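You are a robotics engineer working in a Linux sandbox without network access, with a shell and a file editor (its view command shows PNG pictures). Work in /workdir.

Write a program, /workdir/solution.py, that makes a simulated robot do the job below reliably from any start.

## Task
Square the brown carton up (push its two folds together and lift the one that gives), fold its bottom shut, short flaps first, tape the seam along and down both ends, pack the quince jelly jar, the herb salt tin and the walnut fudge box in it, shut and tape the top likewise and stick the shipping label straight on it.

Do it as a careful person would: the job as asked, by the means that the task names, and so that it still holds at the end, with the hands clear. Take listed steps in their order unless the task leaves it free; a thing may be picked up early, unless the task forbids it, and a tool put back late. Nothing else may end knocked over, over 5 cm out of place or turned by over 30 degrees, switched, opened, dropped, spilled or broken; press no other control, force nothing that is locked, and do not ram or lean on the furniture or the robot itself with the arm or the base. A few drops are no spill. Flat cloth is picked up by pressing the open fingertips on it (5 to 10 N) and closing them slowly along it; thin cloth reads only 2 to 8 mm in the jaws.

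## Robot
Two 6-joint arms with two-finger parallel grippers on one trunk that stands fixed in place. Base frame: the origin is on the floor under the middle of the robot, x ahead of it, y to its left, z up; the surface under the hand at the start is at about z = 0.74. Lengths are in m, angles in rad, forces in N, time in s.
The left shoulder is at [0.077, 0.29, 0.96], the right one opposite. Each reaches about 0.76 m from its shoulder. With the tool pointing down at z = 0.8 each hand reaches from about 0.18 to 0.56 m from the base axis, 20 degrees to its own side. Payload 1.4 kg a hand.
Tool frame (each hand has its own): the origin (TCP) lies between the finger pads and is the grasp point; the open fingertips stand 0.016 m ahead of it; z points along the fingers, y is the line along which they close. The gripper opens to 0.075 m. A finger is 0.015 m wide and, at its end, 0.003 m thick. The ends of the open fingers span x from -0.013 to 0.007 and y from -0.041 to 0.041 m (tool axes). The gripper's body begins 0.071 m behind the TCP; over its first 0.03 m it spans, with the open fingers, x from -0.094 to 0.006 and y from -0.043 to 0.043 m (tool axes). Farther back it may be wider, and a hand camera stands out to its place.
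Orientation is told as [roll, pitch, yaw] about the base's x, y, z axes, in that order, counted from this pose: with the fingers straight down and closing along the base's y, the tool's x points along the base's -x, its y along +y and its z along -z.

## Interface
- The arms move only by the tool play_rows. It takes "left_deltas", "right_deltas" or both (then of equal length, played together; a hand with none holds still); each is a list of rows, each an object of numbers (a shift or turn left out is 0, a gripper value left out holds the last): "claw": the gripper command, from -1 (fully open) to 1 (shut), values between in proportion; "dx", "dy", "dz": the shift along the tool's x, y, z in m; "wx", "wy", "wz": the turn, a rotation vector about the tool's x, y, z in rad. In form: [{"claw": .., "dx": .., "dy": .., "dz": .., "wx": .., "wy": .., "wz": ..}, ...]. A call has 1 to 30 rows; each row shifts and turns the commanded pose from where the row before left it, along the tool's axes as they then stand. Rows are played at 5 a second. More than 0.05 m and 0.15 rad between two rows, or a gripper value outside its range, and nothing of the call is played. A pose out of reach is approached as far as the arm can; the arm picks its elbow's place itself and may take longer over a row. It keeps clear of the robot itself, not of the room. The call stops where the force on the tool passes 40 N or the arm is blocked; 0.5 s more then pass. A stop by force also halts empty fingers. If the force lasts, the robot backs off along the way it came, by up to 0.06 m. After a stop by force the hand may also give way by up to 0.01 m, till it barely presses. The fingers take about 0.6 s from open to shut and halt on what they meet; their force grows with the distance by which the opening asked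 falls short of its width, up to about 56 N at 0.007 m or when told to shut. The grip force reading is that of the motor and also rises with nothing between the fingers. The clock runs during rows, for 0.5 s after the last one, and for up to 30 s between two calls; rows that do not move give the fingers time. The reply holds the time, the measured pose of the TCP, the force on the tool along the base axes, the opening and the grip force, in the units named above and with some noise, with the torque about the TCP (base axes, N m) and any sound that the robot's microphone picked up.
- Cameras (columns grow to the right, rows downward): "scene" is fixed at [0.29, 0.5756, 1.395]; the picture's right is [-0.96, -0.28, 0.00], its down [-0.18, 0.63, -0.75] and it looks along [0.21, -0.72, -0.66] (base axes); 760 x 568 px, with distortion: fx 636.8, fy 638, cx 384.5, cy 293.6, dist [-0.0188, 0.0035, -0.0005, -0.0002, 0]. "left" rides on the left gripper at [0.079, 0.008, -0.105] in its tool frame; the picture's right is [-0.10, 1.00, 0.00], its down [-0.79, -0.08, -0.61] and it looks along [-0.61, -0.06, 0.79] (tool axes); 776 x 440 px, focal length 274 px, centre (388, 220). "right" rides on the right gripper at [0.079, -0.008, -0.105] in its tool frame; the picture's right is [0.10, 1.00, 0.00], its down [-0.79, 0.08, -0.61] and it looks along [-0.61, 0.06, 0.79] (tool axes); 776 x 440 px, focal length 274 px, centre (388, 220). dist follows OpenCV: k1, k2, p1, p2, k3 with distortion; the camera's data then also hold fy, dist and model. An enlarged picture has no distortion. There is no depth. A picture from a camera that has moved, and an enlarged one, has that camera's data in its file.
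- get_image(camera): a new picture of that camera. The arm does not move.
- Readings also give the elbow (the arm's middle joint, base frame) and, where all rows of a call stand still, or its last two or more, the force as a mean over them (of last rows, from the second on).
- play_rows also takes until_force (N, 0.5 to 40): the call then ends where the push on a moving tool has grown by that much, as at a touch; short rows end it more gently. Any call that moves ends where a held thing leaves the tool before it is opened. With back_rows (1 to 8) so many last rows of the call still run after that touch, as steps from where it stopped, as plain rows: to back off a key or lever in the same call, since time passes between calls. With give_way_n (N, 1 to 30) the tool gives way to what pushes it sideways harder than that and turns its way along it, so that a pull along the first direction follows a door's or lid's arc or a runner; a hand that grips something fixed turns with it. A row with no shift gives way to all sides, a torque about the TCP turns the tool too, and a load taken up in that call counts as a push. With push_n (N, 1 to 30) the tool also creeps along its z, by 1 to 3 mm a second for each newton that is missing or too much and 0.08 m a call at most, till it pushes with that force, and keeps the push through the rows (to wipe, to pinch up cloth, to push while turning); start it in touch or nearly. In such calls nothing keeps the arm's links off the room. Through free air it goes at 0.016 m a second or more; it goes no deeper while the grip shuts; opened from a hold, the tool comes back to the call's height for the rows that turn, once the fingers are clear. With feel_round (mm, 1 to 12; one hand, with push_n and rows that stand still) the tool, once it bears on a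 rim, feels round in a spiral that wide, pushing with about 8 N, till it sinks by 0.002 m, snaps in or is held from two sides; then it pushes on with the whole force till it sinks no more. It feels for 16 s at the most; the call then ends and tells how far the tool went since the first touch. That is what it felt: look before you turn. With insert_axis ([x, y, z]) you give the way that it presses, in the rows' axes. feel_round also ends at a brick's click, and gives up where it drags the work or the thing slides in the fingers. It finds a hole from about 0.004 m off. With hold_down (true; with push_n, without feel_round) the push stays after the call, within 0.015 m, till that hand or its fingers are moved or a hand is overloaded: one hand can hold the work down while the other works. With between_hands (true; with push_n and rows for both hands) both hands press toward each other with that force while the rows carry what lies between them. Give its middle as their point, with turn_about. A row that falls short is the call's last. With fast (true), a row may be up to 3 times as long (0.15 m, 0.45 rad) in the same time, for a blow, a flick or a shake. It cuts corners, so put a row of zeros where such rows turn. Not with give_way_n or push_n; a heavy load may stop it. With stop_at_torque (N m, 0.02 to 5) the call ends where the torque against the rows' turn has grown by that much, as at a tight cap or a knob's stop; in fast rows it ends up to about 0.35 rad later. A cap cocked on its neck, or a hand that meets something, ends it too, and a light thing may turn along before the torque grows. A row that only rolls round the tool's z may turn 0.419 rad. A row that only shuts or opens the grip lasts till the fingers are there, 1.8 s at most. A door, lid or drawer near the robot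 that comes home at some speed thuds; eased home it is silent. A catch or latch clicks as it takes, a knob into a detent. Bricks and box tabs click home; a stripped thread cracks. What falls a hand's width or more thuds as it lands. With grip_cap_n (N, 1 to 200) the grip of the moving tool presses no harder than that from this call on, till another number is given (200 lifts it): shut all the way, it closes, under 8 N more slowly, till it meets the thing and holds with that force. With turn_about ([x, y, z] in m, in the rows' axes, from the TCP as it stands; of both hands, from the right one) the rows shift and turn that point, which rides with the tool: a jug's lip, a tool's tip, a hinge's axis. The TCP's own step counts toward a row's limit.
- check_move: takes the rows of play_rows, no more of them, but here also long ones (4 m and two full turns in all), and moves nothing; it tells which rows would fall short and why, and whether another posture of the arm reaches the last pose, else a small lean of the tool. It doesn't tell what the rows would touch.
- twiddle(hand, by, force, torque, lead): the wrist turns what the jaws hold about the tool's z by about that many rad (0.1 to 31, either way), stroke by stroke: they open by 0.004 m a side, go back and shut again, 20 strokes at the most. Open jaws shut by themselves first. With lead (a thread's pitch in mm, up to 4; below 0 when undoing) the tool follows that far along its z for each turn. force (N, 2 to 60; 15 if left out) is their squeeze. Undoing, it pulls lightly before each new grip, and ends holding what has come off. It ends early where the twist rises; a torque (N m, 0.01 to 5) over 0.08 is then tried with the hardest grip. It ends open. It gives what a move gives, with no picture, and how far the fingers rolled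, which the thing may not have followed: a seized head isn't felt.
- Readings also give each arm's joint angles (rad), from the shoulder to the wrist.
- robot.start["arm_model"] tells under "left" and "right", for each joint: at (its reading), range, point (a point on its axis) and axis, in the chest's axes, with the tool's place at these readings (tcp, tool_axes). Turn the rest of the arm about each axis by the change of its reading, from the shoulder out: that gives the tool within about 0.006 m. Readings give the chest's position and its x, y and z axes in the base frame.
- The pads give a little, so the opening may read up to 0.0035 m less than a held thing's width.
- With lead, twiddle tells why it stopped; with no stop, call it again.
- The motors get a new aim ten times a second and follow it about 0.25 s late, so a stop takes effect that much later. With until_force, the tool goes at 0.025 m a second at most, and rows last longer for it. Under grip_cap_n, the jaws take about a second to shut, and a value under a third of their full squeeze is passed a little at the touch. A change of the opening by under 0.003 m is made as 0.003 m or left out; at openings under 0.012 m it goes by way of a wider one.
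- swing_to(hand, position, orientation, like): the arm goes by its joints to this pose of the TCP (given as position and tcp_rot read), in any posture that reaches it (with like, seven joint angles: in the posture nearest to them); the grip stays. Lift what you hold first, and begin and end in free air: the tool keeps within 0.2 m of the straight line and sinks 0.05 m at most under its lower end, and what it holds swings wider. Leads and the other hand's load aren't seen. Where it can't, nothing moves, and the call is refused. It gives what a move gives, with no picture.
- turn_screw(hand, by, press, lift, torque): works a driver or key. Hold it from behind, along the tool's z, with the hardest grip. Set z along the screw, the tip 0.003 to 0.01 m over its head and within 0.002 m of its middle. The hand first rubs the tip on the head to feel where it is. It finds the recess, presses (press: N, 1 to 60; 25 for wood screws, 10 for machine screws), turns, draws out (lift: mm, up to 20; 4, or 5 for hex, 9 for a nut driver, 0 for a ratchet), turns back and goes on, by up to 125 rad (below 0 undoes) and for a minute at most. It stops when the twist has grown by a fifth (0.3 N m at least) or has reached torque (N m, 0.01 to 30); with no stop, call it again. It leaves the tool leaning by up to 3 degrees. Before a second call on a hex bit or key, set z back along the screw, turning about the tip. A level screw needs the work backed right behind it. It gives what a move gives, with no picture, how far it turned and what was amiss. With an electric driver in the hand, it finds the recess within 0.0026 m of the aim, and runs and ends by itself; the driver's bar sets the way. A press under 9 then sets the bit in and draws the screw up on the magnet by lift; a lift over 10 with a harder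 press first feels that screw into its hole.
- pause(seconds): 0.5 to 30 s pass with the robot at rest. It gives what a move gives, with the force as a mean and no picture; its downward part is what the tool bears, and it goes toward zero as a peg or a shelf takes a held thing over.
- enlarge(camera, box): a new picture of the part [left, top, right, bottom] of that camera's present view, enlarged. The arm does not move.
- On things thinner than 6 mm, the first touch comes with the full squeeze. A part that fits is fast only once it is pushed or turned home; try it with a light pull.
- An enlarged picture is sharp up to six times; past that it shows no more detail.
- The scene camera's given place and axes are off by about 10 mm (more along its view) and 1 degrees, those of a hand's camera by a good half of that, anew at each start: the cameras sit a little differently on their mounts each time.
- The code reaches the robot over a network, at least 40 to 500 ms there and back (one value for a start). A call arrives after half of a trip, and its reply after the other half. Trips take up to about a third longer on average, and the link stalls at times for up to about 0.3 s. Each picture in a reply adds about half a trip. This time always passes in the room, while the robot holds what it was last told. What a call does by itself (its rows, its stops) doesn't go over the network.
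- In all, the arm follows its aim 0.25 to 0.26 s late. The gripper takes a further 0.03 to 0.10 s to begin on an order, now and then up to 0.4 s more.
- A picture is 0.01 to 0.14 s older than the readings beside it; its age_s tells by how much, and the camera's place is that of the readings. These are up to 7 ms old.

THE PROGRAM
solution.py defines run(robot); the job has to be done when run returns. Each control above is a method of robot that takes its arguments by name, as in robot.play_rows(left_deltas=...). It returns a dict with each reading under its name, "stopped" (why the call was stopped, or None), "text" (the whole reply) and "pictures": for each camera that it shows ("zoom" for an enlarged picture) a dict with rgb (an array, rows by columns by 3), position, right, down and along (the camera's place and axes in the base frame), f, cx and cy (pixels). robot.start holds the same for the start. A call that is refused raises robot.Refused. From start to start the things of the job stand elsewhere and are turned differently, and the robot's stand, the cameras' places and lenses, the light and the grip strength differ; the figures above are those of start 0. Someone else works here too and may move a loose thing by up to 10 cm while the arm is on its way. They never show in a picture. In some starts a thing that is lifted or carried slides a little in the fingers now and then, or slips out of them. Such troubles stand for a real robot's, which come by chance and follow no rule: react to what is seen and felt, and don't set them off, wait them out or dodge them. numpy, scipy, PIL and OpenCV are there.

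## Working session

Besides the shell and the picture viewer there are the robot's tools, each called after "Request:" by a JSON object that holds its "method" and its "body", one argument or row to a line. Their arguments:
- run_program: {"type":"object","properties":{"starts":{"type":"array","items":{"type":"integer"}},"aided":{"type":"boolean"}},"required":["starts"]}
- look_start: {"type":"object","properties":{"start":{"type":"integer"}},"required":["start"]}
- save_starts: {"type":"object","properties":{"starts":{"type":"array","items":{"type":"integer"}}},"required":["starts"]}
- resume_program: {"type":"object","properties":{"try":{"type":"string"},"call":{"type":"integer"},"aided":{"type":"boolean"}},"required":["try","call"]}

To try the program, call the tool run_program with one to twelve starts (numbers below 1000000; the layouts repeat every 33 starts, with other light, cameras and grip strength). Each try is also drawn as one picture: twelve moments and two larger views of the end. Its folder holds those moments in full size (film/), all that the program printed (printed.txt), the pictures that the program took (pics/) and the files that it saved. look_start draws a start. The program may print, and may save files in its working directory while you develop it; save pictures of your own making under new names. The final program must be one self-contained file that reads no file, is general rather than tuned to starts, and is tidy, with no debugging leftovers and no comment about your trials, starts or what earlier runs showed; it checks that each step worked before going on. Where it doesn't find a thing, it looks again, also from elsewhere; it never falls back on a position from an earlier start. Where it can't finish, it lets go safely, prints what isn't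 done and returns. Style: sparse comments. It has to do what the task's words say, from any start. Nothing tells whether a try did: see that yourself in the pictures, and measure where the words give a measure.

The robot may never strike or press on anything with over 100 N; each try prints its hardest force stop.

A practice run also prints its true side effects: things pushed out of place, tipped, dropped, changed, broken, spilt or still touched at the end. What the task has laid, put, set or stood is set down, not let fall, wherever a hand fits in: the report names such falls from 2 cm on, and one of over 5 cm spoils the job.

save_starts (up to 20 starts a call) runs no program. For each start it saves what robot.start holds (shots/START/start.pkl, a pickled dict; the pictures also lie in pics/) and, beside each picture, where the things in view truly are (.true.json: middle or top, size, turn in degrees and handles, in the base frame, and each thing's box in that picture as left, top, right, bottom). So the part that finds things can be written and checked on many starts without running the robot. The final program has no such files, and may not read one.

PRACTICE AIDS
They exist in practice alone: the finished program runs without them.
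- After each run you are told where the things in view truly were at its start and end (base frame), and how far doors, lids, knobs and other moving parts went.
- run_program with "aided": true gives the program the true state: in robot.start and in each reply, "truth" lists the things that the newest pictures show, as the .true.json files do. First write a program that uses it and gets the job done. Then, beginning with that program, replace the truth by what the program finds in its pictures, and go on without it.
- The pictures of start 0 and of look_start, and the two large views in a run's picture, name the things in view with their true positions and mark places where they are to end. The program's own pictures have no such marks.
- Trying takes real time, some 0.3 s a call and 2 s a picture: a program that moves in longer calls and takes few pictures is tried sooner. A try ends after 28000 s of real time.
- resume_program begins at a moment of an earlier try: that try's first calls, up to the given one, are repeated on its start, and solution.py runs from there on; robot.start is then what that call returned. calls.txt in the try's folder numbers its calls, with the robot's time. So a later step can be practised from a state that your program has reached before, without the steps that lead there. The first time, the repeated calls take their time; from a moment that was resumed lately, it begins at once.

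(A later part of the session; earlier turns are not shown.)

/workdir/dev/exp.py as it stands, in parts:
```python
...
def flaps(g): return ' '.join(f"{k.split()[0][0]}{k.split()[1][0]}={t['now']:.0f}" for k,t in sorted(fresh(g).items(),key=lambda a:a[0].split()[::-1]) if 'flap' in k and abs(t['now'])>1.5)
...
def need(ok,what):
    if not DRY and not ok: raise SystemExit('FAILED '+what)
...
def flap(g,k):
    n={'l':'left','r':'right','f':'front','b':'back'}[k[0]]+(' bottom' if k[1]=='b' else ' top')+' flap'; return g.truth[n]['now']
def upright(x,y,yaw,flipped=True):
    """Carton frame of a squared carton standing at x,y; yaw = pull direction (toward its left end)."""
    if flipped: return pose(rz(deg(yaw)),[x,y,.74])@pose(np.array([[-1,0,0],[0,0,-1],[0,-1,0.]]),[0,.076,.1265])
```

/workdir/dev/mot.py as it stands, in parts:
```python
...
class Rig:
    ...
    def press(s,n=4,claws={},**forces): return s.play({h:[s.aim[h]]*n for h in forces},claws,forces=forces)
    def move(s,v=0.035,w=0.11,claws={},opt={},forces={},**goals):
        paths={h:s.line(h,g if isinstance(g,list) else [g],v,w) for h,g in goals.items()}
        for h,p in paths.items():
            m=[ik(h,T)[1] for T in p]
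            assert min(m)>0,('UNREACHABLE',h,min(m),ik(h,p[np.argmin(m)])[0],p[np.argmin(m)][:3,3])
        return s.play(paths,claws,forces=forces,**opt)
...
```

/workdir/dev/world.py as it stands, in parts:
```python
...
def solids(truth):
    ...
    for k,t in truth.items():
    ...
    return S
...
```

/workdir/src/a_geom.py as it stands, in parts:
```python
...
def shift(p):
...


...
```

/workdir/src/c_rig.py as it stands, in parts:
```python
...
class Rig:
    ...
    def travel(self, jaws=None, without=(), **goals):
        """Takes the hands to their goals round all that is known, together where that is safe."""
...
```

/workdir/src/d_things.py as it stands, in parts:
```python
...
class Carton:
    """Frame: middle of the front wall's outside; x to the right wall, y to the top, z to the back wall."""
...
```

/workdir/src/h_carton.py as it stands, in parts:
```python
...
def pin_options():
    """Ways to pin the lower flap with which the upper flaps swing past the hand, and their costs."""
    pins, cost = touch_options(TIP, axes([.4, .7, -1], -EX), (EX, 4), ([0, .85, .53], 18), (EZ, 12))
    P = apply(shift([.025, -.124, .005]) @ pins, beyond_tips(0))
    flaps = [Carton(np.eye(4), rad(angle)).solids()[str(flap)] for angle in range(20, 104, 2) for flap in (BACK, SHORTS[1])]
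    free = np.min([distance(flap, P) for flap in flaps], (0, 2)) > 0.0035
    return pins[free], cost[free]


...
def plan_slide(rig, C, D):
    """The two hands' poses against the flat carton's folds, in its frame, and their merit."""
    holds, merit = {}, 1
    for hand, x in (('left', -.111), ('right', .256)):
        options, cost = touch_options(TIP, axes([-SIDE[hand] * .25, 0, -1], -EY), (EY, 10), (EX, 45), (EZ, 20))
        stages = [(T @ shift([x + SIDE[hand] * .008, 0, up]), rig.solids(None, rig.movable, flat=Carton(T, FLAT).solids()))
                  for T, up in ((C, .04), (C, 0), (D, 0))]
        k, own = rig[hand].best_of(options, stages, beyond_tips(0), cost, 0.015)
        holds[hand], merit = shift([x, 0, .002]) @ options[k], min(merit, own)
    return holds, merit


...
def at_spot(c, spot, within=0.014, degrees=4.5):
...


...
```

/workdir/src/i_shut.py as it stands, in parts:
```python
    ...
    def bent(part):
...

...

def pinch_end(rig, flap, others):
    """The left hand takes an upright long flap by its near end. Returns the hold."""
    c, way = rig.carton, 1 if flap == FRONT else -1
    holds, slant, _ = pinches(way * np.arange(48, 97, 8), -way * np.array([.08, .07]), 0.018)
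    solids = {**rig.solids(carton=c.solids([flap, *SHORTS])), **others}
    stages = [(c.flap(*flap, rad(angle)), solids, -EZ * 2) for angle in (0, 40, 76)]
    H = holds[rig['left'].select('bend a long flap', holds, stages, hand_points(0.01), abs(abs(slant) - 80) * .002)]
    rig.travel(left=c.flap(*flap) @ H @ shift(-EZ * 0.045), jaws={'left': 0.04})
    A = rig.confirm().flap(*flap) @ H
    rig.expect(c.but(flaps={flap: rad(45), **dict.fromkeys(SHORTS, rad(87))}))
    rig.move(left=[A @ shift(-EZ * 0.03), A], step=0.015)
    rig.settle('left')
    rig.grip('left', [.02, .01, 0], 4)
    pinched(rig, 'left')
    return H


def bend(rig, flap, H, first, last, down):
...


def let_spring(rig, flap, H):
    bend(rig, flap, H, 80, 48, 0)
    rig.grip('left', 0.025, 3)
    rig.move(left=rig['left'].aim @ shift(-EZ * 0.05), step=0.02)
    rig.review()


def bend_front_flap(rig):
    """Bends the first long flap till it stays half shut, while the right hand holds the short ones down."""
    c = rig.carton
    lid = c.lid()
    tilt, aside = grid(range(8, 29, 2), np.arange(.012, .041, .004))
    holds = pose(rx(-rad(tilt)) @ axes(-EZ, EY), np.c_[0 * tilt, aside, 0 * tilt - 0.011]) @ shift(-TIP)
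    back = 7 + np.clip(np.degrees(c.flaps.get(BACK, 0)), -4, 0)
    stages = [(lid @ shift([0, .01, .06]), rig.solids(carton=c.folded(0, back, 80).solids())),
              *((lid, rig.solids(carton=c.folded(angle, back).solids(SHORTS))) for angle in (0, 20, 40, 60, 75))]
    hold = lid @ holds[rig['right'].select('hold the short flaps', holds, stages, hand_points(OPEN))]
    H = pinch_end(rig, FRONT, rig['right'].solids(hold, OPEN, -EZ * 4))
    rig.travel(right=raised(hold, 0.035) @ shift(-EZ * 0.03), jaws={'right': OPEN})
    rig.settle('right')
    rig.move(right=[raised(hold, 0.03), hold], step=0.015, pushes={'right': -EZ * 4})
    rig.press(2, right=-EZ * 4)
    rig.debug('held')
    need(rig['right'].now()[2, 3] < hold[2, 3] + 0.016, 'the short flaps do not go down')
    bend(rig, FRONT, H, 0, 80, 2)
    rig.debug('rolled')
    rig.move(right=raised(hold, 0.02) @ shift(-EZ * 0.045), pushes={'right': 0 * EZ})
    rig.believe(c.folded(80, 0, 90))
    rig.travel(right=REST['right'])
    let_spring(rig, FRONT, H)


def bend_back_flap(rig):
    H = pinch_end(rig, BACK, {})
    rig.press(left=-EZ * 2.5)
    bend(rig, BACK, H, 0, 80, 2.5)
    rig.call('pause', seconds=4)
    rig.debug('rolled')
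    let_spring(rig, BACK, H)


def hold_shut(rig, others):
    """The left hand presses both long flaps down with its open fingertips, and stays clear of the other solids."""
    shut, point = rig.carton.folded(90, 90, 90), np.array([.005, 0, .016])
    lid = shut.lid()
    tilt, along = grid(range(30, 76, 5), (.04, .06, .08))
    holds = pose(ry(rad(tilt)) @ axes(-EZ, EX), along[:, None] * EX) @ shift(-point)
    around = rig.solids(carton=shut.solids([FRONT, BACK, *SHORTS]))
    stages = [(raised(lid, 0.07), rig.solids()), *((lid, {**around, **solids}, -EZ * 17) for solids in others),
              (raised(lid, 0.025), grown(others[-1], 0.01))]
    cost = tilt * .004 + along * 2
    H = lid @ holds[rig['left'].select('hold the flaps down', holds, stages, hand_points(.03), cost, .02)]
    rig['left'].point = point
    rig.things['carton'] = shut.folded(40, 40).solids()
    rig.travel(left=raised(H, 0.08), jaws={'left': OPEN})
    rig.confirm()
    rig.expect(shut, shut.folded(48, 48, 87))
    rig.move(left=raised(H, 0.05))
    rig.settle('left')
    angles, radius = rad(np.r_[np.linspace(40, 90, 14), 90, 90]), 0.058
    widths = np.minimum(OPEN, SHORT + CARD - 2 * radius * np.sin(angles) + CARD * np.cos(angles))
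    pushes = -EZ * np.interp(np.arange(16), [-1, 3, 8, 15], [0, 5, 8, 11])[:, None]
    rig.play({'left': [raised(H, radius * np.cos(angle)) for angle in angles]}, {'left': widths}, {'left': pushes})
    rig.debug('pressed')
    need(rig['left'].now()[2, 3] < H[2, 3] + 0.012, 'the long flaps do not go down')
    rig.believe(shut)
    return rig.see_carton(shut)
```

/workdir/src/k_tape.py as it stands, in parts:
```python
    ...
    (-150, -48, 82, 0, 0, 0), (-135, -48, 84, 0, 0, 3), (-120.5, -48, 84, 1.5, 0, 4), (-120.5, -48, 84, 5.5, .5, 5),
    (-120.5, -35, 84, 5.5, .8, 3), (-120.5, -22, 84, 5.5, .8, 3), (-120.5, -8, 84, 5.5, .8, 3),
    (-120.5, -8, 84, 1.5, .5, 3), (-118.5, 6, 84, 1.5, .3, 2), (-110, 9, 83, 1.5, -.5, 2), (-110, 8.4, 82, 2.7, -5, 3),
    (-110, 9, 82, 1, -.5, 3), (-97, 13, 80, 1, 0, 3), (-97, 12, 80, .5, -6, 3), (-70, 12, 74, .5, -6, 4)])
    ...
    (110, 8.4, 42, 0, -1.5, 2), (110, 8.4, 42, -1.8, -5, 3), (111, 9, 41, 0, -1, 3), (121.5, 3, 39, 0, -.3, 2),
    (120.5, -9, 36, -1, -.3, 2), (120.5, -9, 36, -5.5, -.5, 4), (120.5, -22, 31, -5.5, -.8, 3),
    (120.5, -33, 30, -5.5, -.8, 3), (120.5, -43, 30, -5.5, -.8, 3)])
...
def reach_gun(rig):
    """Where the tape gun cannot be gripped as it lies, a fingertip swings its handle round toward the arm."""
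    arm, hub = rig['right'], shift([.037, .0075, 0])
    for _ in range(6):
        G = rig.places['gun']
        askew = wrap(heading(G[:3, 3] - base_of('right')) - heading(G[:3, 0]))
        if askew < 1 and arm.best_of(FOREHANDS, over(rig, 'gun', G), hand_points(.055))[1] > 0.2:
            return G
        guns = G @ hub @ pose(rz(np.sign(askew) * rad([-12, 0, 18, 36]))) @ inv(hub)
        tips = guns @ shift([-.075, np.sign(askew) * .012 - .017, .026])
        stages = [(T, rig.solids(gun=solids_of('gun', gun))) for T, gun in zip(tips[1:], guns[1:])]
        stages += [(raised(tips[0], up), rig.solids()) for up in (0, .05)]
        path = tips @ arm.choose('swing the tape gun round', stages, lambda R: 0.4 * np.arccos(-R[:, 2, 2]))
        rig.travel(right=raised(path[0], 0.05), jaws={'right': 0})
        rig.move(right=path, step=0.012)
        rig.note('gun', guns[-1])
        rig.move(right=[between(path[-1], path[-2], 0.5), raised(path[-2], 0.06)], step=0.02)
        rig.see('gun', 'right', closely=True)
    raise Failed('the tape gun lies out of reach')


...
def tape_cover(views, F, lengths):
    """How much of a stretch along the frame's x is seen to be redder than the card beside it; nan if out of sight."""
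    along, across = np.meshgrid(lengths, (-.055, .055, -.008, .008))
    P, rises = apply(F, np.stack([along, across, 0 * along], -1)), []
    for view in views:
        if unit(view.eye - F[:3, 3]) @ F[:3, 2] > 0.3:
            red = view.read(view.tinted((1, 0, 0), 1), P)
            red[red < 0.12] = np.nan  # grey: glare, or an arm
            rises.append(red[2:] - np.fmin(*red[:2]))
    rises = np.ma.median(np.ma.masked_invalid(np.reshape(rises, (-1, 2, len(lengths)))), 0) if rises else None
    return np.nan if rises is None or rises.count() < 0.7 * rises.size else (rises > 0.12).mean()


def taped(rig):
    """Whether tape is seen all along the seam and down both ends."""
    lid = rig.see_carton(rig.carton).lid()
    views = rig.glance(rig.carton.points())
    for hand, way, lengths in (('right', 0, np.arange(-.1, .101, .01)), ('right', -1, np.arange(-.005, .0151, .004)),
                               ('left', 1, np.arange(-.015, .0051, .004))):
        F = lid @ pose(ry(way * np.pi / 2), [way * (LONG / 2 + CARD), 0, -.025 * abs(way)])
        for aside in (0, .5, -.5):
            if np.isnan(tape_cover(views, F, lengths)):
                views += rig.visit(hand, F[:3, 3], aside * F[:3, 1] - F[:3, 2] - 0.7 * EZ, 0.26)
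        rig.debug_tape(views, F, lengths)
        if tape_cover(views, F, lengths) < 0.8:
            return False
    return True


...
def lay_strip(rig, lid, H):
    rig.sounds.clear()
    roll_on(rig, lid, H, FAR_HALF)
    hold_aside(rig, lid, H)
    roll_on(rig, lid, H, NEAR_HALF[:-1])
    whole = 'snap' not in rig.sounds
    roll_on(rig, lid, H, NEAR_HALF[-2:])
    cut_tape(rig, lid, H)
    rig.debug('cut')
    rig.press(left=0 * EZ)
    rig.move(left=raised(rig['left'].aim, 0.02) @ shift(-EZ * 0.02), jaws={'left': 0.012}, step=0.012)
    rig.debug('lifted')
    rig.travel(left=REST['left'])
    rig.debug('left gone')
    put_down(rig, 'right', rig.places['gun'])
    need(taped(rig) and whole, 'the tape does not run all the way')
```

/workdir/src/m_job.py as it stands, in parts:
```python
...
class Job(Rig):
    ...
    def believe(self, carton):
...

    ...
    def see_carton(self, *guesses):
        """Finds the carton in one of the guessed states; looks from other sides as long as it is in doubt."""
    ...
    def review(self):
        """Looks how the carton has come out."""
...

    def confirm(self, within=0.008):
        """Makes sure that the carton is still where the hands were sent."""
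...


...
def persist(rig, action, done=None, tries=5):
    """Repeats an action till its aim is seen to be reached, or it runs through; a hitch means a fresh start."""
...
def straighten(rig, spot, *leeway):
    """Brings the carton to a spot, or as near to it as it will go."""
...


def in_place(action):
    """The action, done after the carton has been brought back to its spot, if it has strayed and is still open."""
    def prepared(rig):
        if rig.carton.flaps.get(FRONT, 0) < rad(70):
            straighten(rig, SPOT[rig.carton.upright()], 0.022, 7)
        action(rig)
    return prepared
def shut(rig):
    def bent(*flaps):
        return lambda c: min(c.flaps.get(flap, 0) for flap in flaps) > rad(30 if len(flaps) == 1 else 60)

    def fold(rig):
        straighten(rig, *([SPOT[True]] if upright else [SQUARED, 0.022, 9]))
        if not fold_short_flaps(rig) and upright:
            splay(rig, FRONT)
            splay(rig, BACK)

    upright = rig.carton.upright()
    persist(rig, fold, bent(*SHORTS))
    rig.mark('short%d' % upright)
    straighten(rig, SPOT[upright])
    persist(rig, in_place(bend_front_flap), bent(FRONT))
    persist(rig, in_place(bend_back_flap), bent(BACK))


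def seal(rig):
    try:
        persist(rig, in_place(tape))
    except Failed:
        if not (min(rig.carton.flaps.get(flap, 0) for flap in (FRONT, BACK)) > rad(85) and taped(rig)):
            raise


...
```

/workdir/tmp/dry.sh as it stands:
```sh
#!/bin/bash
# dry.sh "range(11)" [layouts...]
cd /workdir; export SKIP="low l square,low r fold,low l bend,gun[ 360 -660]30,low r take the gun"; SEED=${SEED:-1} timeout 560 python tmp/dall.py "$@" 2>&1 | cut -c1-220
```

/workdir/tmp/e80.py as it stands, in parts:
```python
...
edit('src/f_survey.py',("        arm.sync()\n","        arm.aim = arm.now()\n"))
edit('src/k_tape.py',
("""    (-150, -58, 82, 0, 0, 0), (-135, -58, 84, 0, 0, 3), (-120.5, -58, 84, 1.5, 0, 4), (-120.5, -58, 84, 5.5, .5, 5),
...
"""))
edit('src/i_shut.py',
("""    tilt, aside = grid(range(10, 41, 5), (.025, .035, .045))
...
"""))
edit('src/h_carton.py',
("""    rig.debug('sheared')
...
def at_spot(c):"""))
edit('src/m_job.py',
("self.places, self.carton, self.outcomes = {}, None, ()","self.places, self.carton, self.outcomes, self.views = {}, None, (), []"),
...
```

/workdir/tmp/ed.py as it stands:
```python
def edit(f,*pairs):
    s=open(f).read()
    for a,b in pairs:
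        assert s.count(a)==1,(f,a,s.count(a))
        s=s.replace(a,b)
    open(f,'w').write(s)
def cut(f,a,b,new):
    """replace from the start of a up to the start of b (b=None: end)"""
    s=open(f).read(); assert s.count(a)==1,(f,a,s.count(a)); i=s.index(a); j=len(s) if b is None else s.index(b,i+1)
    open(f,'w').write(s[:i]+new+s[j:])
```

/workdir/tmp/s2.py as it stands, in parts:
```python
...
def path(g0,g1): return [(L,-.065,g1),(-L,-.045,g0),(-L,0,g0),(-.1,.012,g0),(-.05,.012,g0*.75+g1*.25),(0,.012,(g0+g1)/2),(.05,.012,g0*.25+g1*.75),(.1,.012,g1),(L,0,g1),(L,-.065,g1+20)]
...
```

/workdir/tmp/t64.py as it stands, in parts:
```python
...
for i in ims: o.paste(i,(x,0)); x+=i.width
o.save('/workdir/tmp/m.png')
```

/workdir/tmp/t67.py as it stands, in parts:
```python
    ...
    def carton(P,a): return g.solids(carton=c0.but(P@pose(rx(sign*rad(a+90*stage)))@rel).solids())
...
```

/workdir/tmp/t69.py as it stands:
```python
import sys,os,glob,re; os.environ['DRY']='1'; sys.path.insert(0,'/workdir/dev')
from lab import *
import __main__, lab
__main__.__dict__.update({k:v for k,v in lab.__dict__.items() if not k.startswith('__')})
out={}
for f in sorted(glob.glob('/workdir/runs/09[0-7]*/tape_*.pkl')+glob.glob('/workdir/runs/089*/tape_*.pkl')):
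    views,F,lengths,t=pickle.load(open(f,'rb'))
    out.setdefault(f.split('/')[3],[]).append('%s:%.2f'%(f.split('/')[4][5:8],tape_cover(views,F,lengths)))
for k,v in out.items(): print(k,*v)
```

```bash
cd /workdir && cat > tmp/e99.py <<'EOF'
import sys; sys.path.insert(0,'/workdir/tmp')
from ed import *
edit('src/k_tape.py',
 ("(-120.5, -22, 84, 5.5, .8, 3), (-120.5, -8, 84, 5.5, .8, 3),\n    (-120.5, -8, 84, 1.5, .5, 3), (-118.5, 6, 84, 1.5, .3, 2),",
  "(-120.5, -24, 84, 5.5, .7, 3), (-120.5, -14, 84, 5.5, .5, 3),\n    (-120.5, -14, 84, 1.5, .5, 3), (-118.5, 6, 84, 1.5, .3, 3),"),
 ("(120.5, -9, 36, -1, -.3, 2), (120.5, -9, 36, -5.5, -.5, 4), (120.5, -22, 31, -5.5, -.8, 3),",
  "(120.5, -13, 35, -1, -.3, 3), (120.5, -13, 35, -5.5, -.6, 4), (120.5, -23, 31, -5.5, -.8, 3),"),
 ("                      lambda R: 0.4 * np.arccos(-R[:, 2, 2]))\n    rig.press(left=0 * EZ)",
  "                      lambda R: 0.4 * np.arccos(-R[:, 2, 2]) + 0.3 * np.abs(R[:, 2, 1]))\n    rig.press(left=0 * EZ)"),
 ("@ shift(-EZ * 0.02), jaws={'left': 0.012}, step=0.012)", "@ shift(-EZ * 0.02), step=0.012)"),
 ("rises = np.ma.median(np.ma.masked_invalid(np.reshape(rises, (-1, 2, len(lengths)))), 0) if rises else None",
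  "rises = np.ma.masked_invalid(rises).max(0) if rises else None"),
 ("if np.isnan(tape_cover(views, F, lengths)):", "if not tape_cover(views, F, lengths) >= 0.8:"),
)
edit('src/i_shut.py',
 ("""    \"\"\"The left hand takes an upright long flap by its near end. Returns the hold.\"\"\"""",
  """    \"\"\"The left hand takes a long flap by its near end. Returns the hold.\"\"\""""),
 ("stages = [(c.flap(*flap, rad(angle)), solids, -EZ * 2) for angle in (0, 40, 76)]",
  "stages = [(c.flap(*flap, rad(angle)), solids, -EZ * 2) for angle in (bend_of(c, flap), 40, 76)]"),
 ("def pinch_end(rig, flap, others):", "def bend_of(c, flap):\n    return max(0, np.degrees(c.flaps.get(flap, 0)))\n\n\ndef pinch_end(rig, flap, others):"),
 ("""    rig.move(left=rig['left'].aim @ shift(-EZ * 0.05), step=0.02)
    rig.review()
""", """    rig.move(left=rig['left'].aim @ shift(-EZ * 0.05), step=0.02)
    rig.review()
    need(bend_of(rig.carton, flap) > 33, 'a long flap springs back open')
"""),
 ("bend(rig, FRONT, H, 0, 80, 2)", "bend(rig, FRONT, H, bend_of(c, FRONT), 80, 2)"),
 ("""    rig.press(left=-EZ * 2.5)
    bend(rig, BACK, H, 0, 80, 2.5)""", """    rig.press(left=-EZ * 4)
    bend(rig, BACK, H, bend_of(rig.carton, BACK), 80, 4)"""),
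 ("""    rig.believe(shut)
    return rig.see_carton(shut)""", """    rig.believe(shut)
    return rig.confirm(0.025)"""),
)
edit('src/m_job.py',
 ("""        if rig.carton.flaps.get(FRONT, 0) < rad(70):
            straighten(rig, SPOT[rig.carton.upright()], 0.022, 7)
""", """        place = SPOT[rig.carton.upright()], 0.022, 7
        if bend_of(rig.carton, FRONT) < 70 and not at_spot(rig.carton, *place):
            straighten(rig, *place)
            rig.travel(**REST)
"""),
 ("""    def bent(*flaps):
        return lambda c: min(c.flaps.get(flap, 0) for flap in flaps) > rad(30 if len(flaps) == 1 else 60)

""", ""),
 ("persist(rig, fold, bent(*SHORTS))", "persist(rig, fold, lambda c: min(bend_of(c, flap) for flap in SHORTS) > 60)"),
 ("persist(rig, in_place(bend_front_flap), bent(FRONT))", "persist(rig, in_place(bend_front_flap))"),
 ("persist(rig, in_place(bend_back_flap), bent(BACK))", "persist(rig, in_place(bend_back_flap))"),
 ("min(rig.carton.flaps.get(flap, 0) for flap in (FRONT, BACK)) > rad(85)", "min(bend_of(rig.carton, flap) for flap in (FRONT, BACK)) > 85"),
)
EOF
python tmp/e99.py && sed -i "s#runs/09\[0-7\]\*#runs/09[0-8]*#" tmp/t69.py && python tmp/t69.py | cut -c1-250
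echo; grep -h "hold_shut \[" runs/09[5-8]*/log.txt | wc -l
python - <<'EOF'
import re,glob,numpy as np
D=[]
for f in sorted(glob.glob('/workdir/runs/09[0-8]*/log.txt')+glob.glob('/workdir/runs/089*/log.txt')):
    prev=None
    for l in open(f):
        m=re.match(r'\[\d+ \d+s\] (hold_shut\??) \[\s*(-?\d+)\s+(-?\d+)\s+(-?\d+)\] yaw=(-?\d+).*err=\[\s*(\S+)\s+(\S+)\s+\S+\] rot=\[\s*\S+\s+\S+\s+(\S+?)\s*\]',l)
        if m:
            v=np.array([float(m[2])+float(m[6]),float(m[3])+float(m[7]),float(m[5])+float(m[8])])
            if m[1].endswith('?'): prev=v
            elif prev is not None: D.append((round(np.hypot(*(v-prev)[:2]),1),round((v-prev)[2],1),f.split('/')[3])); prev=None
print(len(D),sorted(D)[-12:]); print(sorted(D,key=lambda d:abs(d[1]))[-12:])
EOF
```

```text
089_start101 337:1.00 340:1.00 340:1.00
089_start108 314:1.00 317:1.00 317:1.00 581:1.00 586:1.00 586:1.00
089_start109 368:1.00 371:1.00 371:1.00 639:1.00 642:1.00 642:1.00
089_start112 361:1.00 364:1.00 364:1.00 713:1.00 716:1.00 716:1.00
089_start113 284:1.00 287:1.00 287:1.00 565:1.00 568:1.00 568:1.00
089_start114 509:1.00 512:1.00 512:1.00 786:1.00 791:1.00 791:1.00
089_start115 425:1.00 428:1.00 428:1.00 688:1.00 691:1.00 691:1.00
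089_start116 293:1.00 296:1.00 296:1.00 549:1.00 554:1.00 554:1.00
089_start118 267:1.00 270:1.00 270:1.00 517:1.00 520:1.00 520:1.00
089_start119 360:1.00 363:1.00 363:1.00 618:1.00 621:1.00 621:1.00
097_start167 319:1.00 322:1.00 322:1.00 574:1.00 579:1.00 579:1.00
097_start168 281:1.00 284:1.00 284:1.00 546:1.00 551:1.00 551:1.00
097_start169 362:1.00 365:1.00 365:1.00
097_start170 285:1.00 288:1.00 288:1.00 547:1.00 550:1.00 550:1.00
097_start175 313:1.00 316:1.00 316:1.00
097_start176 305:1.00 391:1.00 396:1.00 396:1.00
097_start179 295:1.00 298:1.00 298:1.00 592:1.00 595:1.00 595:1.00
097_start181 309:0.07 403:0.07
097_start182 306:1.00 309:1.00 309:1.00 591:1.00 596:1.00 596:1.00
097_start183 382:1.00 385:1.00 385:1.00 632:1.00 637:1.00 637:1.00
097_start185 315:1.00 318:1.00 318:1.00 585:1.00 588:1.00 588:1.00
097_start187 366:1.00 369:1.00 369:1.00 635:1.00 640:1.00 640:1.00
098_start175 327:1.00 330:1.00 330:1.00 580:1.00 585:1.00 585:1.00
098_start176 309:1.00 312:1.00 312:1.00 598:1.00 603:1.00 603:1.00
098_start181 275:1.00 275:0.17 362:1.00 362:0.17 447:1.00 447:0.00 535:1.00 540:1.00 540:1.00 806:1.00 811:1.00 811:1.00
098_start201 278:1.00 281:1.00 281:1.00 568:1.00 573:1.00 573:1.00
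098_start205 300:1.00 303:1.00 303:1.00 559:1.00 562:1.00 562:1.00
098_start207 325:1.00 328:1.00 328:1.00 601:1.00 606:1.00 606:1.00
098_start211 284:1.00 287:1.00 287:1.00 545:1.00 548:1.00 548:1.00
098_start212 290:1.00 293:1.00 293:1.00 552:1.00 557:1.00 557:1.00
098_start217 275:1.00 278:0.67 278:1.00 377:1.00 380:1.00 380:1.00 647:1.00 650:1.00 650:1.00

49
69 [(np.float64(2.4), np.float64(0.8), '098_start176'), (np.float64(2.5), np.float64(0.1), '098_start201'), (np.float64(2.8), np.float64(0.2), '098_start212'), (np.float64(3.0), np.float64(-0.6), '098_start176'), (np.float64(3.8), np.float64(0.2), '097_start179'), (np.float64(5.3), np.float64(-0.1), '098_start181'), (np.float64(8.2), np.float64(-0.2), '098_start181'), (np.float64(11.2), np.float64(0.0), '098_start217'), (np.float64(11.7), np.float64(-1.2), '097_start176'), (np.float64(14.4), np.float64(0.2), '098_start181'), (np.float64(49.5), np.float64(-6.5), '098_start204'), (np.float64(52.0), np.float64(-5.4), '098_start204')]
[(np.float64(1.1), np.float64(-0.6), '097_start179'), (np.float64(3.0), np.float64(-0.6), '098_start176'), (np.float64(0.7), np.float64(0.7), '098_start217'), (np.float64(2.4), np.float64(0.8), '098_start176'), (np.float64(1.2), np.float64(0.9), '089_start112'), (np.float64(1.9), np.float64(0.9), '097_start175'), (np.float64(0.9), np.float64(-1.0), '098_start217'), (np.float64(0.1), np.float64(-1.1), '089_start112'), (np.float64(1.1), np.float64(-1.2), '089_start112'), (np.float64(11.7), np.float64(-1.2), '097_start176'), (np.float64(52.0), np.float64(-5.4), '098_start204'), (np.float64(49.5), np.float64(-6.5), '098_start204')]
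```

```bash
cd /workdir && tmp/dry.sh "range(11)" 0 4 6 10 11 16 19 2>&1 | tail -40; cat tmp/build.py; cat solution.py
```

```text
0 (23s,758s): off [ 2 -2] [0 3]; gun[ 360 -660]10; box[390   0]; jar[410 -20]; tin[410 -20]; CLOSE sweep 276 {'l:sheet ': 1}
4 (27s,813s): off [0 0] [0 2]; gun[ 380 -700]10; jar[550 100]; box[370 180]; slide[-13   1]-10; box[370 -20]; jar[370 -20]; tin[370 -20]
6 (23s,768s): off [-1  2] [3 1]; gun[ 360 -640]10; jar[430 320]; box[350 -20]; jar[350 -20]; tin[350 -20]; CLOSE sweep 276 {'l:sheet ': 2}
10 (25s,751s): off [ 0 -2] [4 0]; gun[ 380 -660]30; jar[330 220]; slide[62 -3]-10; jar[310 -20]; tin[310 -20]
11 (26s,816s): off [-3  0] [-4  1]; gun[ 360 -660]10; jar[330 260]; slide[36 35]-10; low r turn the carton over: m=0.40; jar[350 320]; box[310 -20]; jar[310 -20]; tin[310 -20]
16 (21s,739s): off [-7  0] [ 4 -2]; gun[ 360 -660]40; box[350 -40]; jar[370 -20]; tin[370 -20]; CLOSE sweep 276 {'l:sheet ': 0}
19 (23s,761s): off [-1  0] [-3 -1]; low r turn the carton over: m=0.41; box[350 -20]; jar[350 -20]; tin[350 -20]
"""builds the self-contained solution: python tmp/build.py [out]"""
import glob,re,sys,ast
src=[open(f).read().strip('\n') for f in sorted(glob.glob('/workdir/src/[a-z]_*.py'))]
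text='\n\n\n'.join(src)+'\n'
lines=[l for l in text.split('\n') if not re.match(r'\s*(rig|self)\.(debug\w*|mark)\(',l)]
text='\n'.join(lines)
ast.parse(text)
for k,l in enumerate(lines):
    if len(l)>120: print('long',k+1,len(l),l.strip()[:70])
    if re.search(r'debug|mark\(',l): print('left',k+1,l)
open(sys.argv[1] if len(sys.argv)>1 else '/workdir/solution.py','w').write(text)
print(len(lines),'lines')
import sys; sys.path.insert(0,'/workdir/dev')
from lab import *
def run(robot): start(robot,range(11))
```

```bash
cd /workdir && cat src/j_pack.py src/l_label.py
```

```text
# ---------------------------------------------------------------- loose things

# For each: its width in the jaws, their opening, their squeeze, its weight and its centre of mass.
GRIPS = {'box': (.05, OPEN, 12, 1.2, (0, 0, .018)), 'jar': (.054, OPEN, 25, 2.2, (0, 0, .037)),
         'tin': (.052, OPEN, 20, 1.2, (0, 0, .03)), 'gun': (.022, .055, 200, 4.5, (.02, 0, .029))}
# For each good: its place on the carton's floor, its lean toward the middle, the tool's pitch, and the grip's place.
STOWAGE = {'box': ((0, -.038), -20, -5, .01), 'jar': ((0, .034), 12, 5, .007), 'tin': ((.067, .03), 12, 0, .007)}
FLOOR = 2 * CARD + 0.0005
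SPARE = np.c_[tuple(grid(np.arange(.27, .55, .02), np.arange(0, .42, .02)))]


def over(rig, name, G):
    return [(raised(G, up), rig.solids(None, [name])) for up in (0, .06)]


def pick_up(rig, hand, name, holds, cost=0.0):
    """Takes a thing with the best of the holds and lifts it a little. Returns the hold as it came out."""
    arm, (width, jaws, squeeze, weight, centre) = rig[hand], GRIPS[name]
    for _ in range(5):
        before = rig.places[name]
        roll = np.abs(arm.angles(before @ holds)[:, 5]) * 0.05
        H = holds[arm.select(f'take the {name}', holds, over(rig, name, before), hand_points(jaws), cost + roll)]
        rig.travel(**{hand: raised(before @ H, 0.065)}, jaws={hand: jaws})
        G = rig.see(name, hand)
        need(lies(G) == lies(before), f'the {name} has tipped over')
        if (np.array(gap(G, before)) > [0.02, 0.2]).any():
            continue
        rig.move(**{hand: [raised(G @ H, 0.045), G @ H]}, step=0.02)
        if arm.now()[2, 3] < arm.aim[2, 3] + 0.011:
            rig.settle(hand)
            rig.grip(hand, 0, grip_cap_n=squeeze)
        if abs(arm.width - width) < 0.006:
            H = inv(G) @ arm.now()
            arm.carry(apply(inv(H), points_of(name)), weight, apply(inv(H), centre), (name, H))
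            del rig.things[name]
            rig.move(**{hand: raised(G @ H, 0.03)}, step=0.02)
            return H
        let_go(rig, hand, jaws)
        rig.move(**{hand: raised(G @ H, 0.065)})
    raise Failed(f'the {name} could not be gripped')


def let_go(rig, hand, width):
    rig[hand].carry()
    rig[hand].point = TIP
    rig.grip(hand, width, 4, grip_cap_n=200)


def put_down(rig, hand, G):
    name, H = rig[hand].held
    rig.travel(**{hand: raised(G @ H, 0.03)})
    rig.move(**{hand: raised(G @ H, 0.004)}, step=0.012)
    rig[hand].carry()
    rig.note(name, G)
    rig.move(**{hand: raised(G @ H, -0.001)}, step=0.005)
    let_go(rig, hand, GRIPS[name][1])
    rig.move(**{hand: raised(G @ H, 0.065)})
    rig.see(name, hand)


def holds_on(name, pitches, along=0.007):
    """The tool's poses on a good, with the fingertips a little under its top, and the pitch of each."""
    yaw, pitch = grid((0, 180) if name == 'box' else range(0, 360, 15), pitches)
    R = rz(rad(yaw)) @ ry(rad(pitch)) @ axes(-EZ, EX)
    depth = 0.018 if name == 'box' else 0.023
    return pose(R, rz(rad(yaw)) @ EX * along + EZ * (GOODS[name][2] - depth)) @ shift(-TIP), pitch


def holds_across():
    """The tool's poses on a round good that lies, so slanted that it can be stood up, and the pitch of each."""
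    yaw, pitch = rad([0, 0, 180, 180]), np.array([35, 40, 50, 55])
    return pose(ry(-rad(pitch)) @ rz(yaw) @ axes(-EZ, EX), EZ * 0.032) @ shift(EZ * 0.01 - TIP), pitch


def ways_to_move(rig, name):
    """The hand that moves a good about, its holds on it and their pitches."""
    G = rig.places[name]
    return 'left' if G[1, 3] > -0.12 else 'right', *(holds_across() if lies(G) else holds_on(name, range(-45, 36, 10)))


def move_good(rig, name, spots, cost, suits=lambda G: True):
    """Takes a good to the cheapest free spot that suits, and stands it there."""
    hand, holds, pitch = ways_to_move(rig, name)
    radius, P = np.hypot(*GOODS[name][:2]) / 2, np.c_[spots, np.full(len(spots), TABLE + 0.015)]
    cost = cost + 8 * np.maximum(0, radius + 0.035 - rig.room(P, [name]))
    inside = rig.on_table(P)
    spots = spots[inside > 0.036][np.argsort((cost + 5 * np.maximum(0, 0.055 - inside))[inside > 0.036])][:60]
    need(len(spots), f'there is no room for the {name}')
    arm, turns = rig[hand], pose(rz(rad(np.arange(0, 360, 10))))
    reach = np.mean([arm.solve(planar(*spot, 0) @ turns[::3, None] @ holds)[1] > 0.3 for spot in spots[:20]], (0, 1))
    rig.travel(**{other_of(hand): REST[other_of(hand)]})
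    H = pick_up(rig, hand, name, holds, abs(abs(pitch) - 20) * .008 - reach)
    for spot in spots:
        G = planar(*spot, 0)
        q, margin = arm.solve(G @ turns @ H)
        good = (rig.room(apply(G @ turns, points_of(name)), [name]).min(1) > 0.015) & (margin > 0.15)
        good[good] = [suits(G @ turn) for turn in turns[good]]
        k, merit = arm.best_of(turns @ H, over(rig, name, G), hand_points(OPEN), abs(q[:, 5]) * 0.1 + ~good)
        if merit > 0.5 and good[k]:
            put_down(rig, hand, G @ turns[k])
            return
    raise Failed(f'there is no room for the {name}')


def move_away(rig, name, points, room):
    away = np.linalg.norm(SPARE[:, None] - points[:, :2], axis=2).min(1)
    near = np.linalg.norm(SPARE - rig.places[name][:2, 3], axis=1)
    move_good(rig, name, SPARE, near + 10 * np.maximum(0, room - away))


def make_room(rig, flat, sliding):
    """Moves the goods that stand where the carton or the left hand will pass."""
    half = Carton(flat, rad(45))
    states = [Carton(flat, FLAT), Carton(flat, rad(105)), *plan_standing(rig, half)[3],
              *(standing(*SQUARED, rad(angle)) for angle in (90, 140)), standing(*TURNED)]
    hand = [flat @ on_strip(-.145, 0) @ plan_opening(rig, flat)[0]]
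    if sliding:
        hold = shift(-EX * .01) @ plan_slide(rig, rig.carton.frame, flat)[0]['left']
        hand += [rig.carton.frame @ hold, flat @ hold]
    swept = np.vstack([*(state.points() for state in states), *apply(np.array(hand), hand_points(0))])
    for name in sorted(GOODS, key=lambda name: -rig.places[name][1, 3]):
        low = swept[swept[:, 2] < TABLE + GOODS[name][2] + 0.03]
        if distance(rig.things[name][''], low).min() < 0.025:
            move_away(rig, name, low, 0.05 + GOODS[name][0] / 2)


def unblock(rig, name):
    """Moves the neighbours that leave the hand no good way to take a good."""
    G, (hand, holds, _) = rig.places[name], ways_to_move(rig, name)
    gaps = {other: gap(rig.places[other], G)[0] for other in GOODS if other != name and other in rig.places}
    for other in sorted(gaps, key=gaps.get):
        if gaps[other] < 0.17 and rig[hand].best_of(holds, over(rig, name, G), hand_points(OPEN))[1] < 0.45:
            move_away(rig, other, G[None, :3, 3], 0.19)


def stow(rig, name):
    """The right hand sets a good down in the carton, leaning so that the hand stays clear of the walls."""
    (x, y), lean, pitch, along = STOWAGE[name]
    holds = holds_on(name, [pitch], along)[0]

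    def in_reach(G):
        return rig['right'].best_of(holds, over(rig, name, G), hand_points(OPEN))[1] > 0.6

    if (np.abs(apply(inv(rig.carton.lid()), rig.places[name][:3, 3])[:2]) < [LONG / 2, SHORT / 2]).all():
        print(f'The {name} has slipped into the carton and is left as it lies.')
        del rig.places[name], rig.things[name]
        return
    if lies(rig.places[name]) or not in_reach(rig.places[name]):
        unblock(rig, name)
        spots = np.c_[tuple(grid(np.arange(.29, .48, .02), np.arange(-.06, .11, .02)))]
        move_good(rig, name, spots, np.linalg.norm(spots - [.32, -.02], axis=1), in_reach)
    rig.travel(left=REST['left'])
    pick_up(rig, 'right', name, holds)
    lid = rig.see_carton(rig.carton).lid()
    floor = planar(*lid[:2, 3], heading(lid[:3, 0]), TABLE + FLOOR)
    edge = -np.sign(y) * GOODS[name][1] / 2 * EY

    def inside(up, part):
        T = floor @ shift(np.array([x, y * part, up]) + edge) @ pose(rx(rad(lean) * part)) @ shift(-edge)
        return rig['right'].within_reach(T @ holds[0])

    way = [inside(*point) for point in ((.198, 0), (.15, 0), (.1, .3), (.06, .75), (.015, 1))]
    rig.travel(right=way[0])
    rig.move(right=way[1:], step=0.025)
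    rig.settle('right')
    rig.move(right=inside(-0.002, 1), step=0.008)
    rig.debug('stowed')
    let_go(rig, 'right', GOODS[name][1] + 0.01)
    del rig.places[name]
    rig.move(right=[inside(0, 1) @ shift(-EZ * 0.03), *way[2:0:-1], inside(0.18, 0)], step=0.025)
    rig.travel(right=REST['right'])
# ---------------------------------------------------------------- the label

def plan_label(rig, L, lid):
    """A pinch on the label's overhanging corner, how the label tips in it on the stand, and its place on the lid."""
    slant, side, roll, turn, first, last = grid(range(15, 76, 15), (-1, 1), (-1, 1), (0, 180), range(0, 31, 5),
                                                (5, 10, 15))
    ahead, up = np.c_[np.cos(rad(slant)), -side * np.sin(rad(slant)), 0 * slant], roll[:, None] * EZ
    tips = np.c_[0 * slant - 0.03, side * 0.02, 0 * slant]
    holds = pose(np.stack([np.cross(up, ahead), up, ahead], -1), tips) @ shift(-TIP)

    def tipped(pitch, across):
        corner = np.c_[0 * slant + LABEL[0] / 2, -side * across, 0 * slant]
        return shift(corner) @ pose(rotv(np.cross(EZ, ahead) * rad(pitch)[:, None])) @ shift(-corner)

    taken = tipped(first, 0.02)
    places = pose(rz(rad(turn))) @ shift(side[:, None] * EY * 0.037)
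    laid = places @ tipped(last, LABEL[1] / 2)
    meeting = pose((taken @ holds)[:, :3, :3], tips) @ shift(-TIP)
    low = pose((laid @ holds)[:, :3, :3], apply(places @ holds, TIP) + EZ * 0.006) @ shift(-TIP)
    options = np.array([meeting @ shift(-EZ * 0.04), meeting, taken @ holds, laid @ holds, low @ shift(-EZ * 0.04)])
    stages = [(T, rig.solids(without=['sheet'])) for T in (L, L, L, lid, lid)]
    k = rig['left'].select('place the label', options, stages,
                           beyond_tips(0.01), first * .012 + last * .015 + abs(slant - 60) * .003, 0.008)
    return holds[k], meeting[k], taken[k], places[k], laid[k], low[k]


def take_label(rig, lid):
    """The left hand pinches the label's overhanging corner and lifts it off its stand. Returns the plan for it."""
    L = raised(rig.see('label', 'left', closely=True), LABEL_HEIGHT)
    H, meeting, taken, place, laid, low = plan_label(rig, L, lid)
    rig.travel(left=L @ meeting @ shift(-EZ * 0.04), jaws={'left': 0.035})
    del rig.things['sheet']
    rig.move(left=L @ meeting, step=0.015)
    rig.settle('left')
    parts = np.linspace(0, 1, 7)
    rig.play({'left': [between(L @ meeting, L @ taken @ H, t) for t in parts] + [L @ taken @ H] * 2},
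             {'left': 0.024 * (1 - parts)})
    rig.move(left=raised(rig['left'].aim, 0.025), step=0.008)
    rig['left'].carry(apply(inv(H), shell([*-LABEL / 2, 0], [*LABEL / 2, 0], .02)))
    return H, lid @ place, lid @ laid @ H, lid @ low


def see_label(rig, L, held):
    """How the label lies off the pose L, if clearly so, as a motion in the level plane, and its outline's share."""
    def motion(x):
        return shift(L[:3, 3] + [*x[:2], 0]) @ pose(rz(x[2])) @ shift(-L[:3, 3])

    def model(x):
        third = LABEL[0] / 3
        T, droop = nudge(motion(x) @ L, [0, 0, *x[3:6], 0]) @ shift(-EX * LABEL[0] / 2), pose(ry(x[6]), EX * third)
        return [([plate(F, [-.001, -LABEL[1] / 2], [third, LABEL[1] / 2], 0)
                  for F in (T, T @ droop, T @ droop @ droop)], LIGHT)]

    views = rig.glance(apply(L, shell([-.09] * 3, [.09] * 3, 1)))
    spread = [.01, .01, .2, *np.array([.005, .15, .1, .06]) * (1 if held else 0.02)]
    for aside in (.5, 0, None):
        x, share, errors = fit(views, model, np.r_[np.zeros(6), 0.12 * held], spread, (.02, .012, .008, .004, .003))
        rig.debug_label(views, L, x[:6], share, errors)
        off = np.abs(x[:3]) > [0.007, 0.007, rad(4)]
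        if aside is None or (share > 0.55 and errors[:2].max() < 0.003 and not off.any()):
            return motion(x[:3] * off), share
        views += rig.visit('right', L[:3, 3], [.3, aside, -1], 0.28)


def stick_label(rig):
    """The left hand lays the label on one half of the lid; the right one presses it on, part by part."""
    left, lid = rig['left'], rig.see_carton(rig.carton).lid()
    H, D, T, low = take_label(rig, lid)
    rig.travel(left=raised(T, 0.03))
    rig.settle('left')
    left.carry()
    off, share = see_label(rig, left.now() @ inv(H), True)
    need(share > 0.3, 'the label is not in the fingers')
    back = rig.see_carton(rig.carton).lid() @ inv(lid)
    D, T, low = back @ D, back @ inv(off) @ T, back @ inv(off) @ low
    dabs = [D @ shift([u, v, 0]) for u, v in ((.025, 0), (.042, 0), (.008, 0), (-.012, 0), (-.04, 0))]
    stages = [*((dabs[0], {**rig.solids(), **left.solids(low @ shift(-EZ * back), .01)}) for back in (0, .04)),
              (raised(dabs[0], .04), {**rig.solids(), **left.solids(raised(T, .03), .01)}),
              (dabs[1], rig.solids()), (dabs[-1], rig.solids())]
    K = rig['right'].choose('press the label on', stages, lambda R: 0.5 * np.arccos(-R[:, 2, 2]))

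    def dab(P):
        rig.move(right=[raised(P @ K, .015), raised(P @ K, .003)], step=.015)
        rig.move(right=P @ K, step=.005, pushes={'right': -EZ * 6})

    def lift():
        rig.press(right=0 * EZ)
        rig.move(right=raised(rig['right'].aim, .015))

    rig.move(left=raised(T, 0.02))
    rig.settle('left')
    rig.move(left=[T, low], step=.008)
    rig.travel(right=raised(dabs[0] @ K, .04), jaws={'right': 0})
    dab(dabs[0])
    rig.grip('left', .008, 3)
    rig.move(left=raised(low, .002) @ shift(-EZ * .04), step=.008)
    rig.travel(left=REST['left'])
    for P in dabs[1:]:
        lift()
        dab(P)
    lift()
    rig.travel(right=REST['right'])
    rig.label = D


def check_label(rig):
    off, share = see_label(rig, rig.label, False)
    need(share > 0.3, 'the label is not on the lid')
    need(abs(heading(off[:3, 0])) < rad(10), 'the label is on askew')
```

```bash
cd /workdir && python tmp/build.py /tmp/b.py
```

```text
long 1397 124 flaps = [Carton(np.eye(4), rad(angle)).solids()[str(flap)] for angle i
long 1422 123 stages = [(T @ shift([x + SIDE[hand] * .008, 0, up]), rig.solids(None,
2679 lines
```

```bash
cd /workdir && cat > tmp/e100.py <<'EOF'
import sys; sys.path.insert(0,'/workdir/tmp')
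from ed import *
edit('src/h_carton.py',
 ("""    flaps = [Carton(np.eye(4), rad(angle)).solids()[str(flap)] for angle in range(20, 104, 2) for flap in (BACK, SHORTS[1])]
""", """    flaps = [Carton(np.eye(4), rad(angle)).solids()[str(flap)]
             for angle in range(20, 104, 2) for flap in (BACK, SHORTS[1])]
"""),
 ("""        stages = [(T @ shift([x + SIDE[hand] * .008, 0, up]), rig.solids(None, rig.movable, flat=Carton(T, FLAT).solids()))
""", """        stages = [(T @ shift([x + SIDE[hand] * .008, 0, up]),
                   rig.solids(None, rig.movable, flat=Carton(T, FLAT).solids()))
"""))
EOF
python tmp/e100.py && python tmp/build.py /tmp/b.py && cp -r src tmp/src_bak15 && cp tmp/lab_solution.py solution.py
```

```text
2681 lines
```

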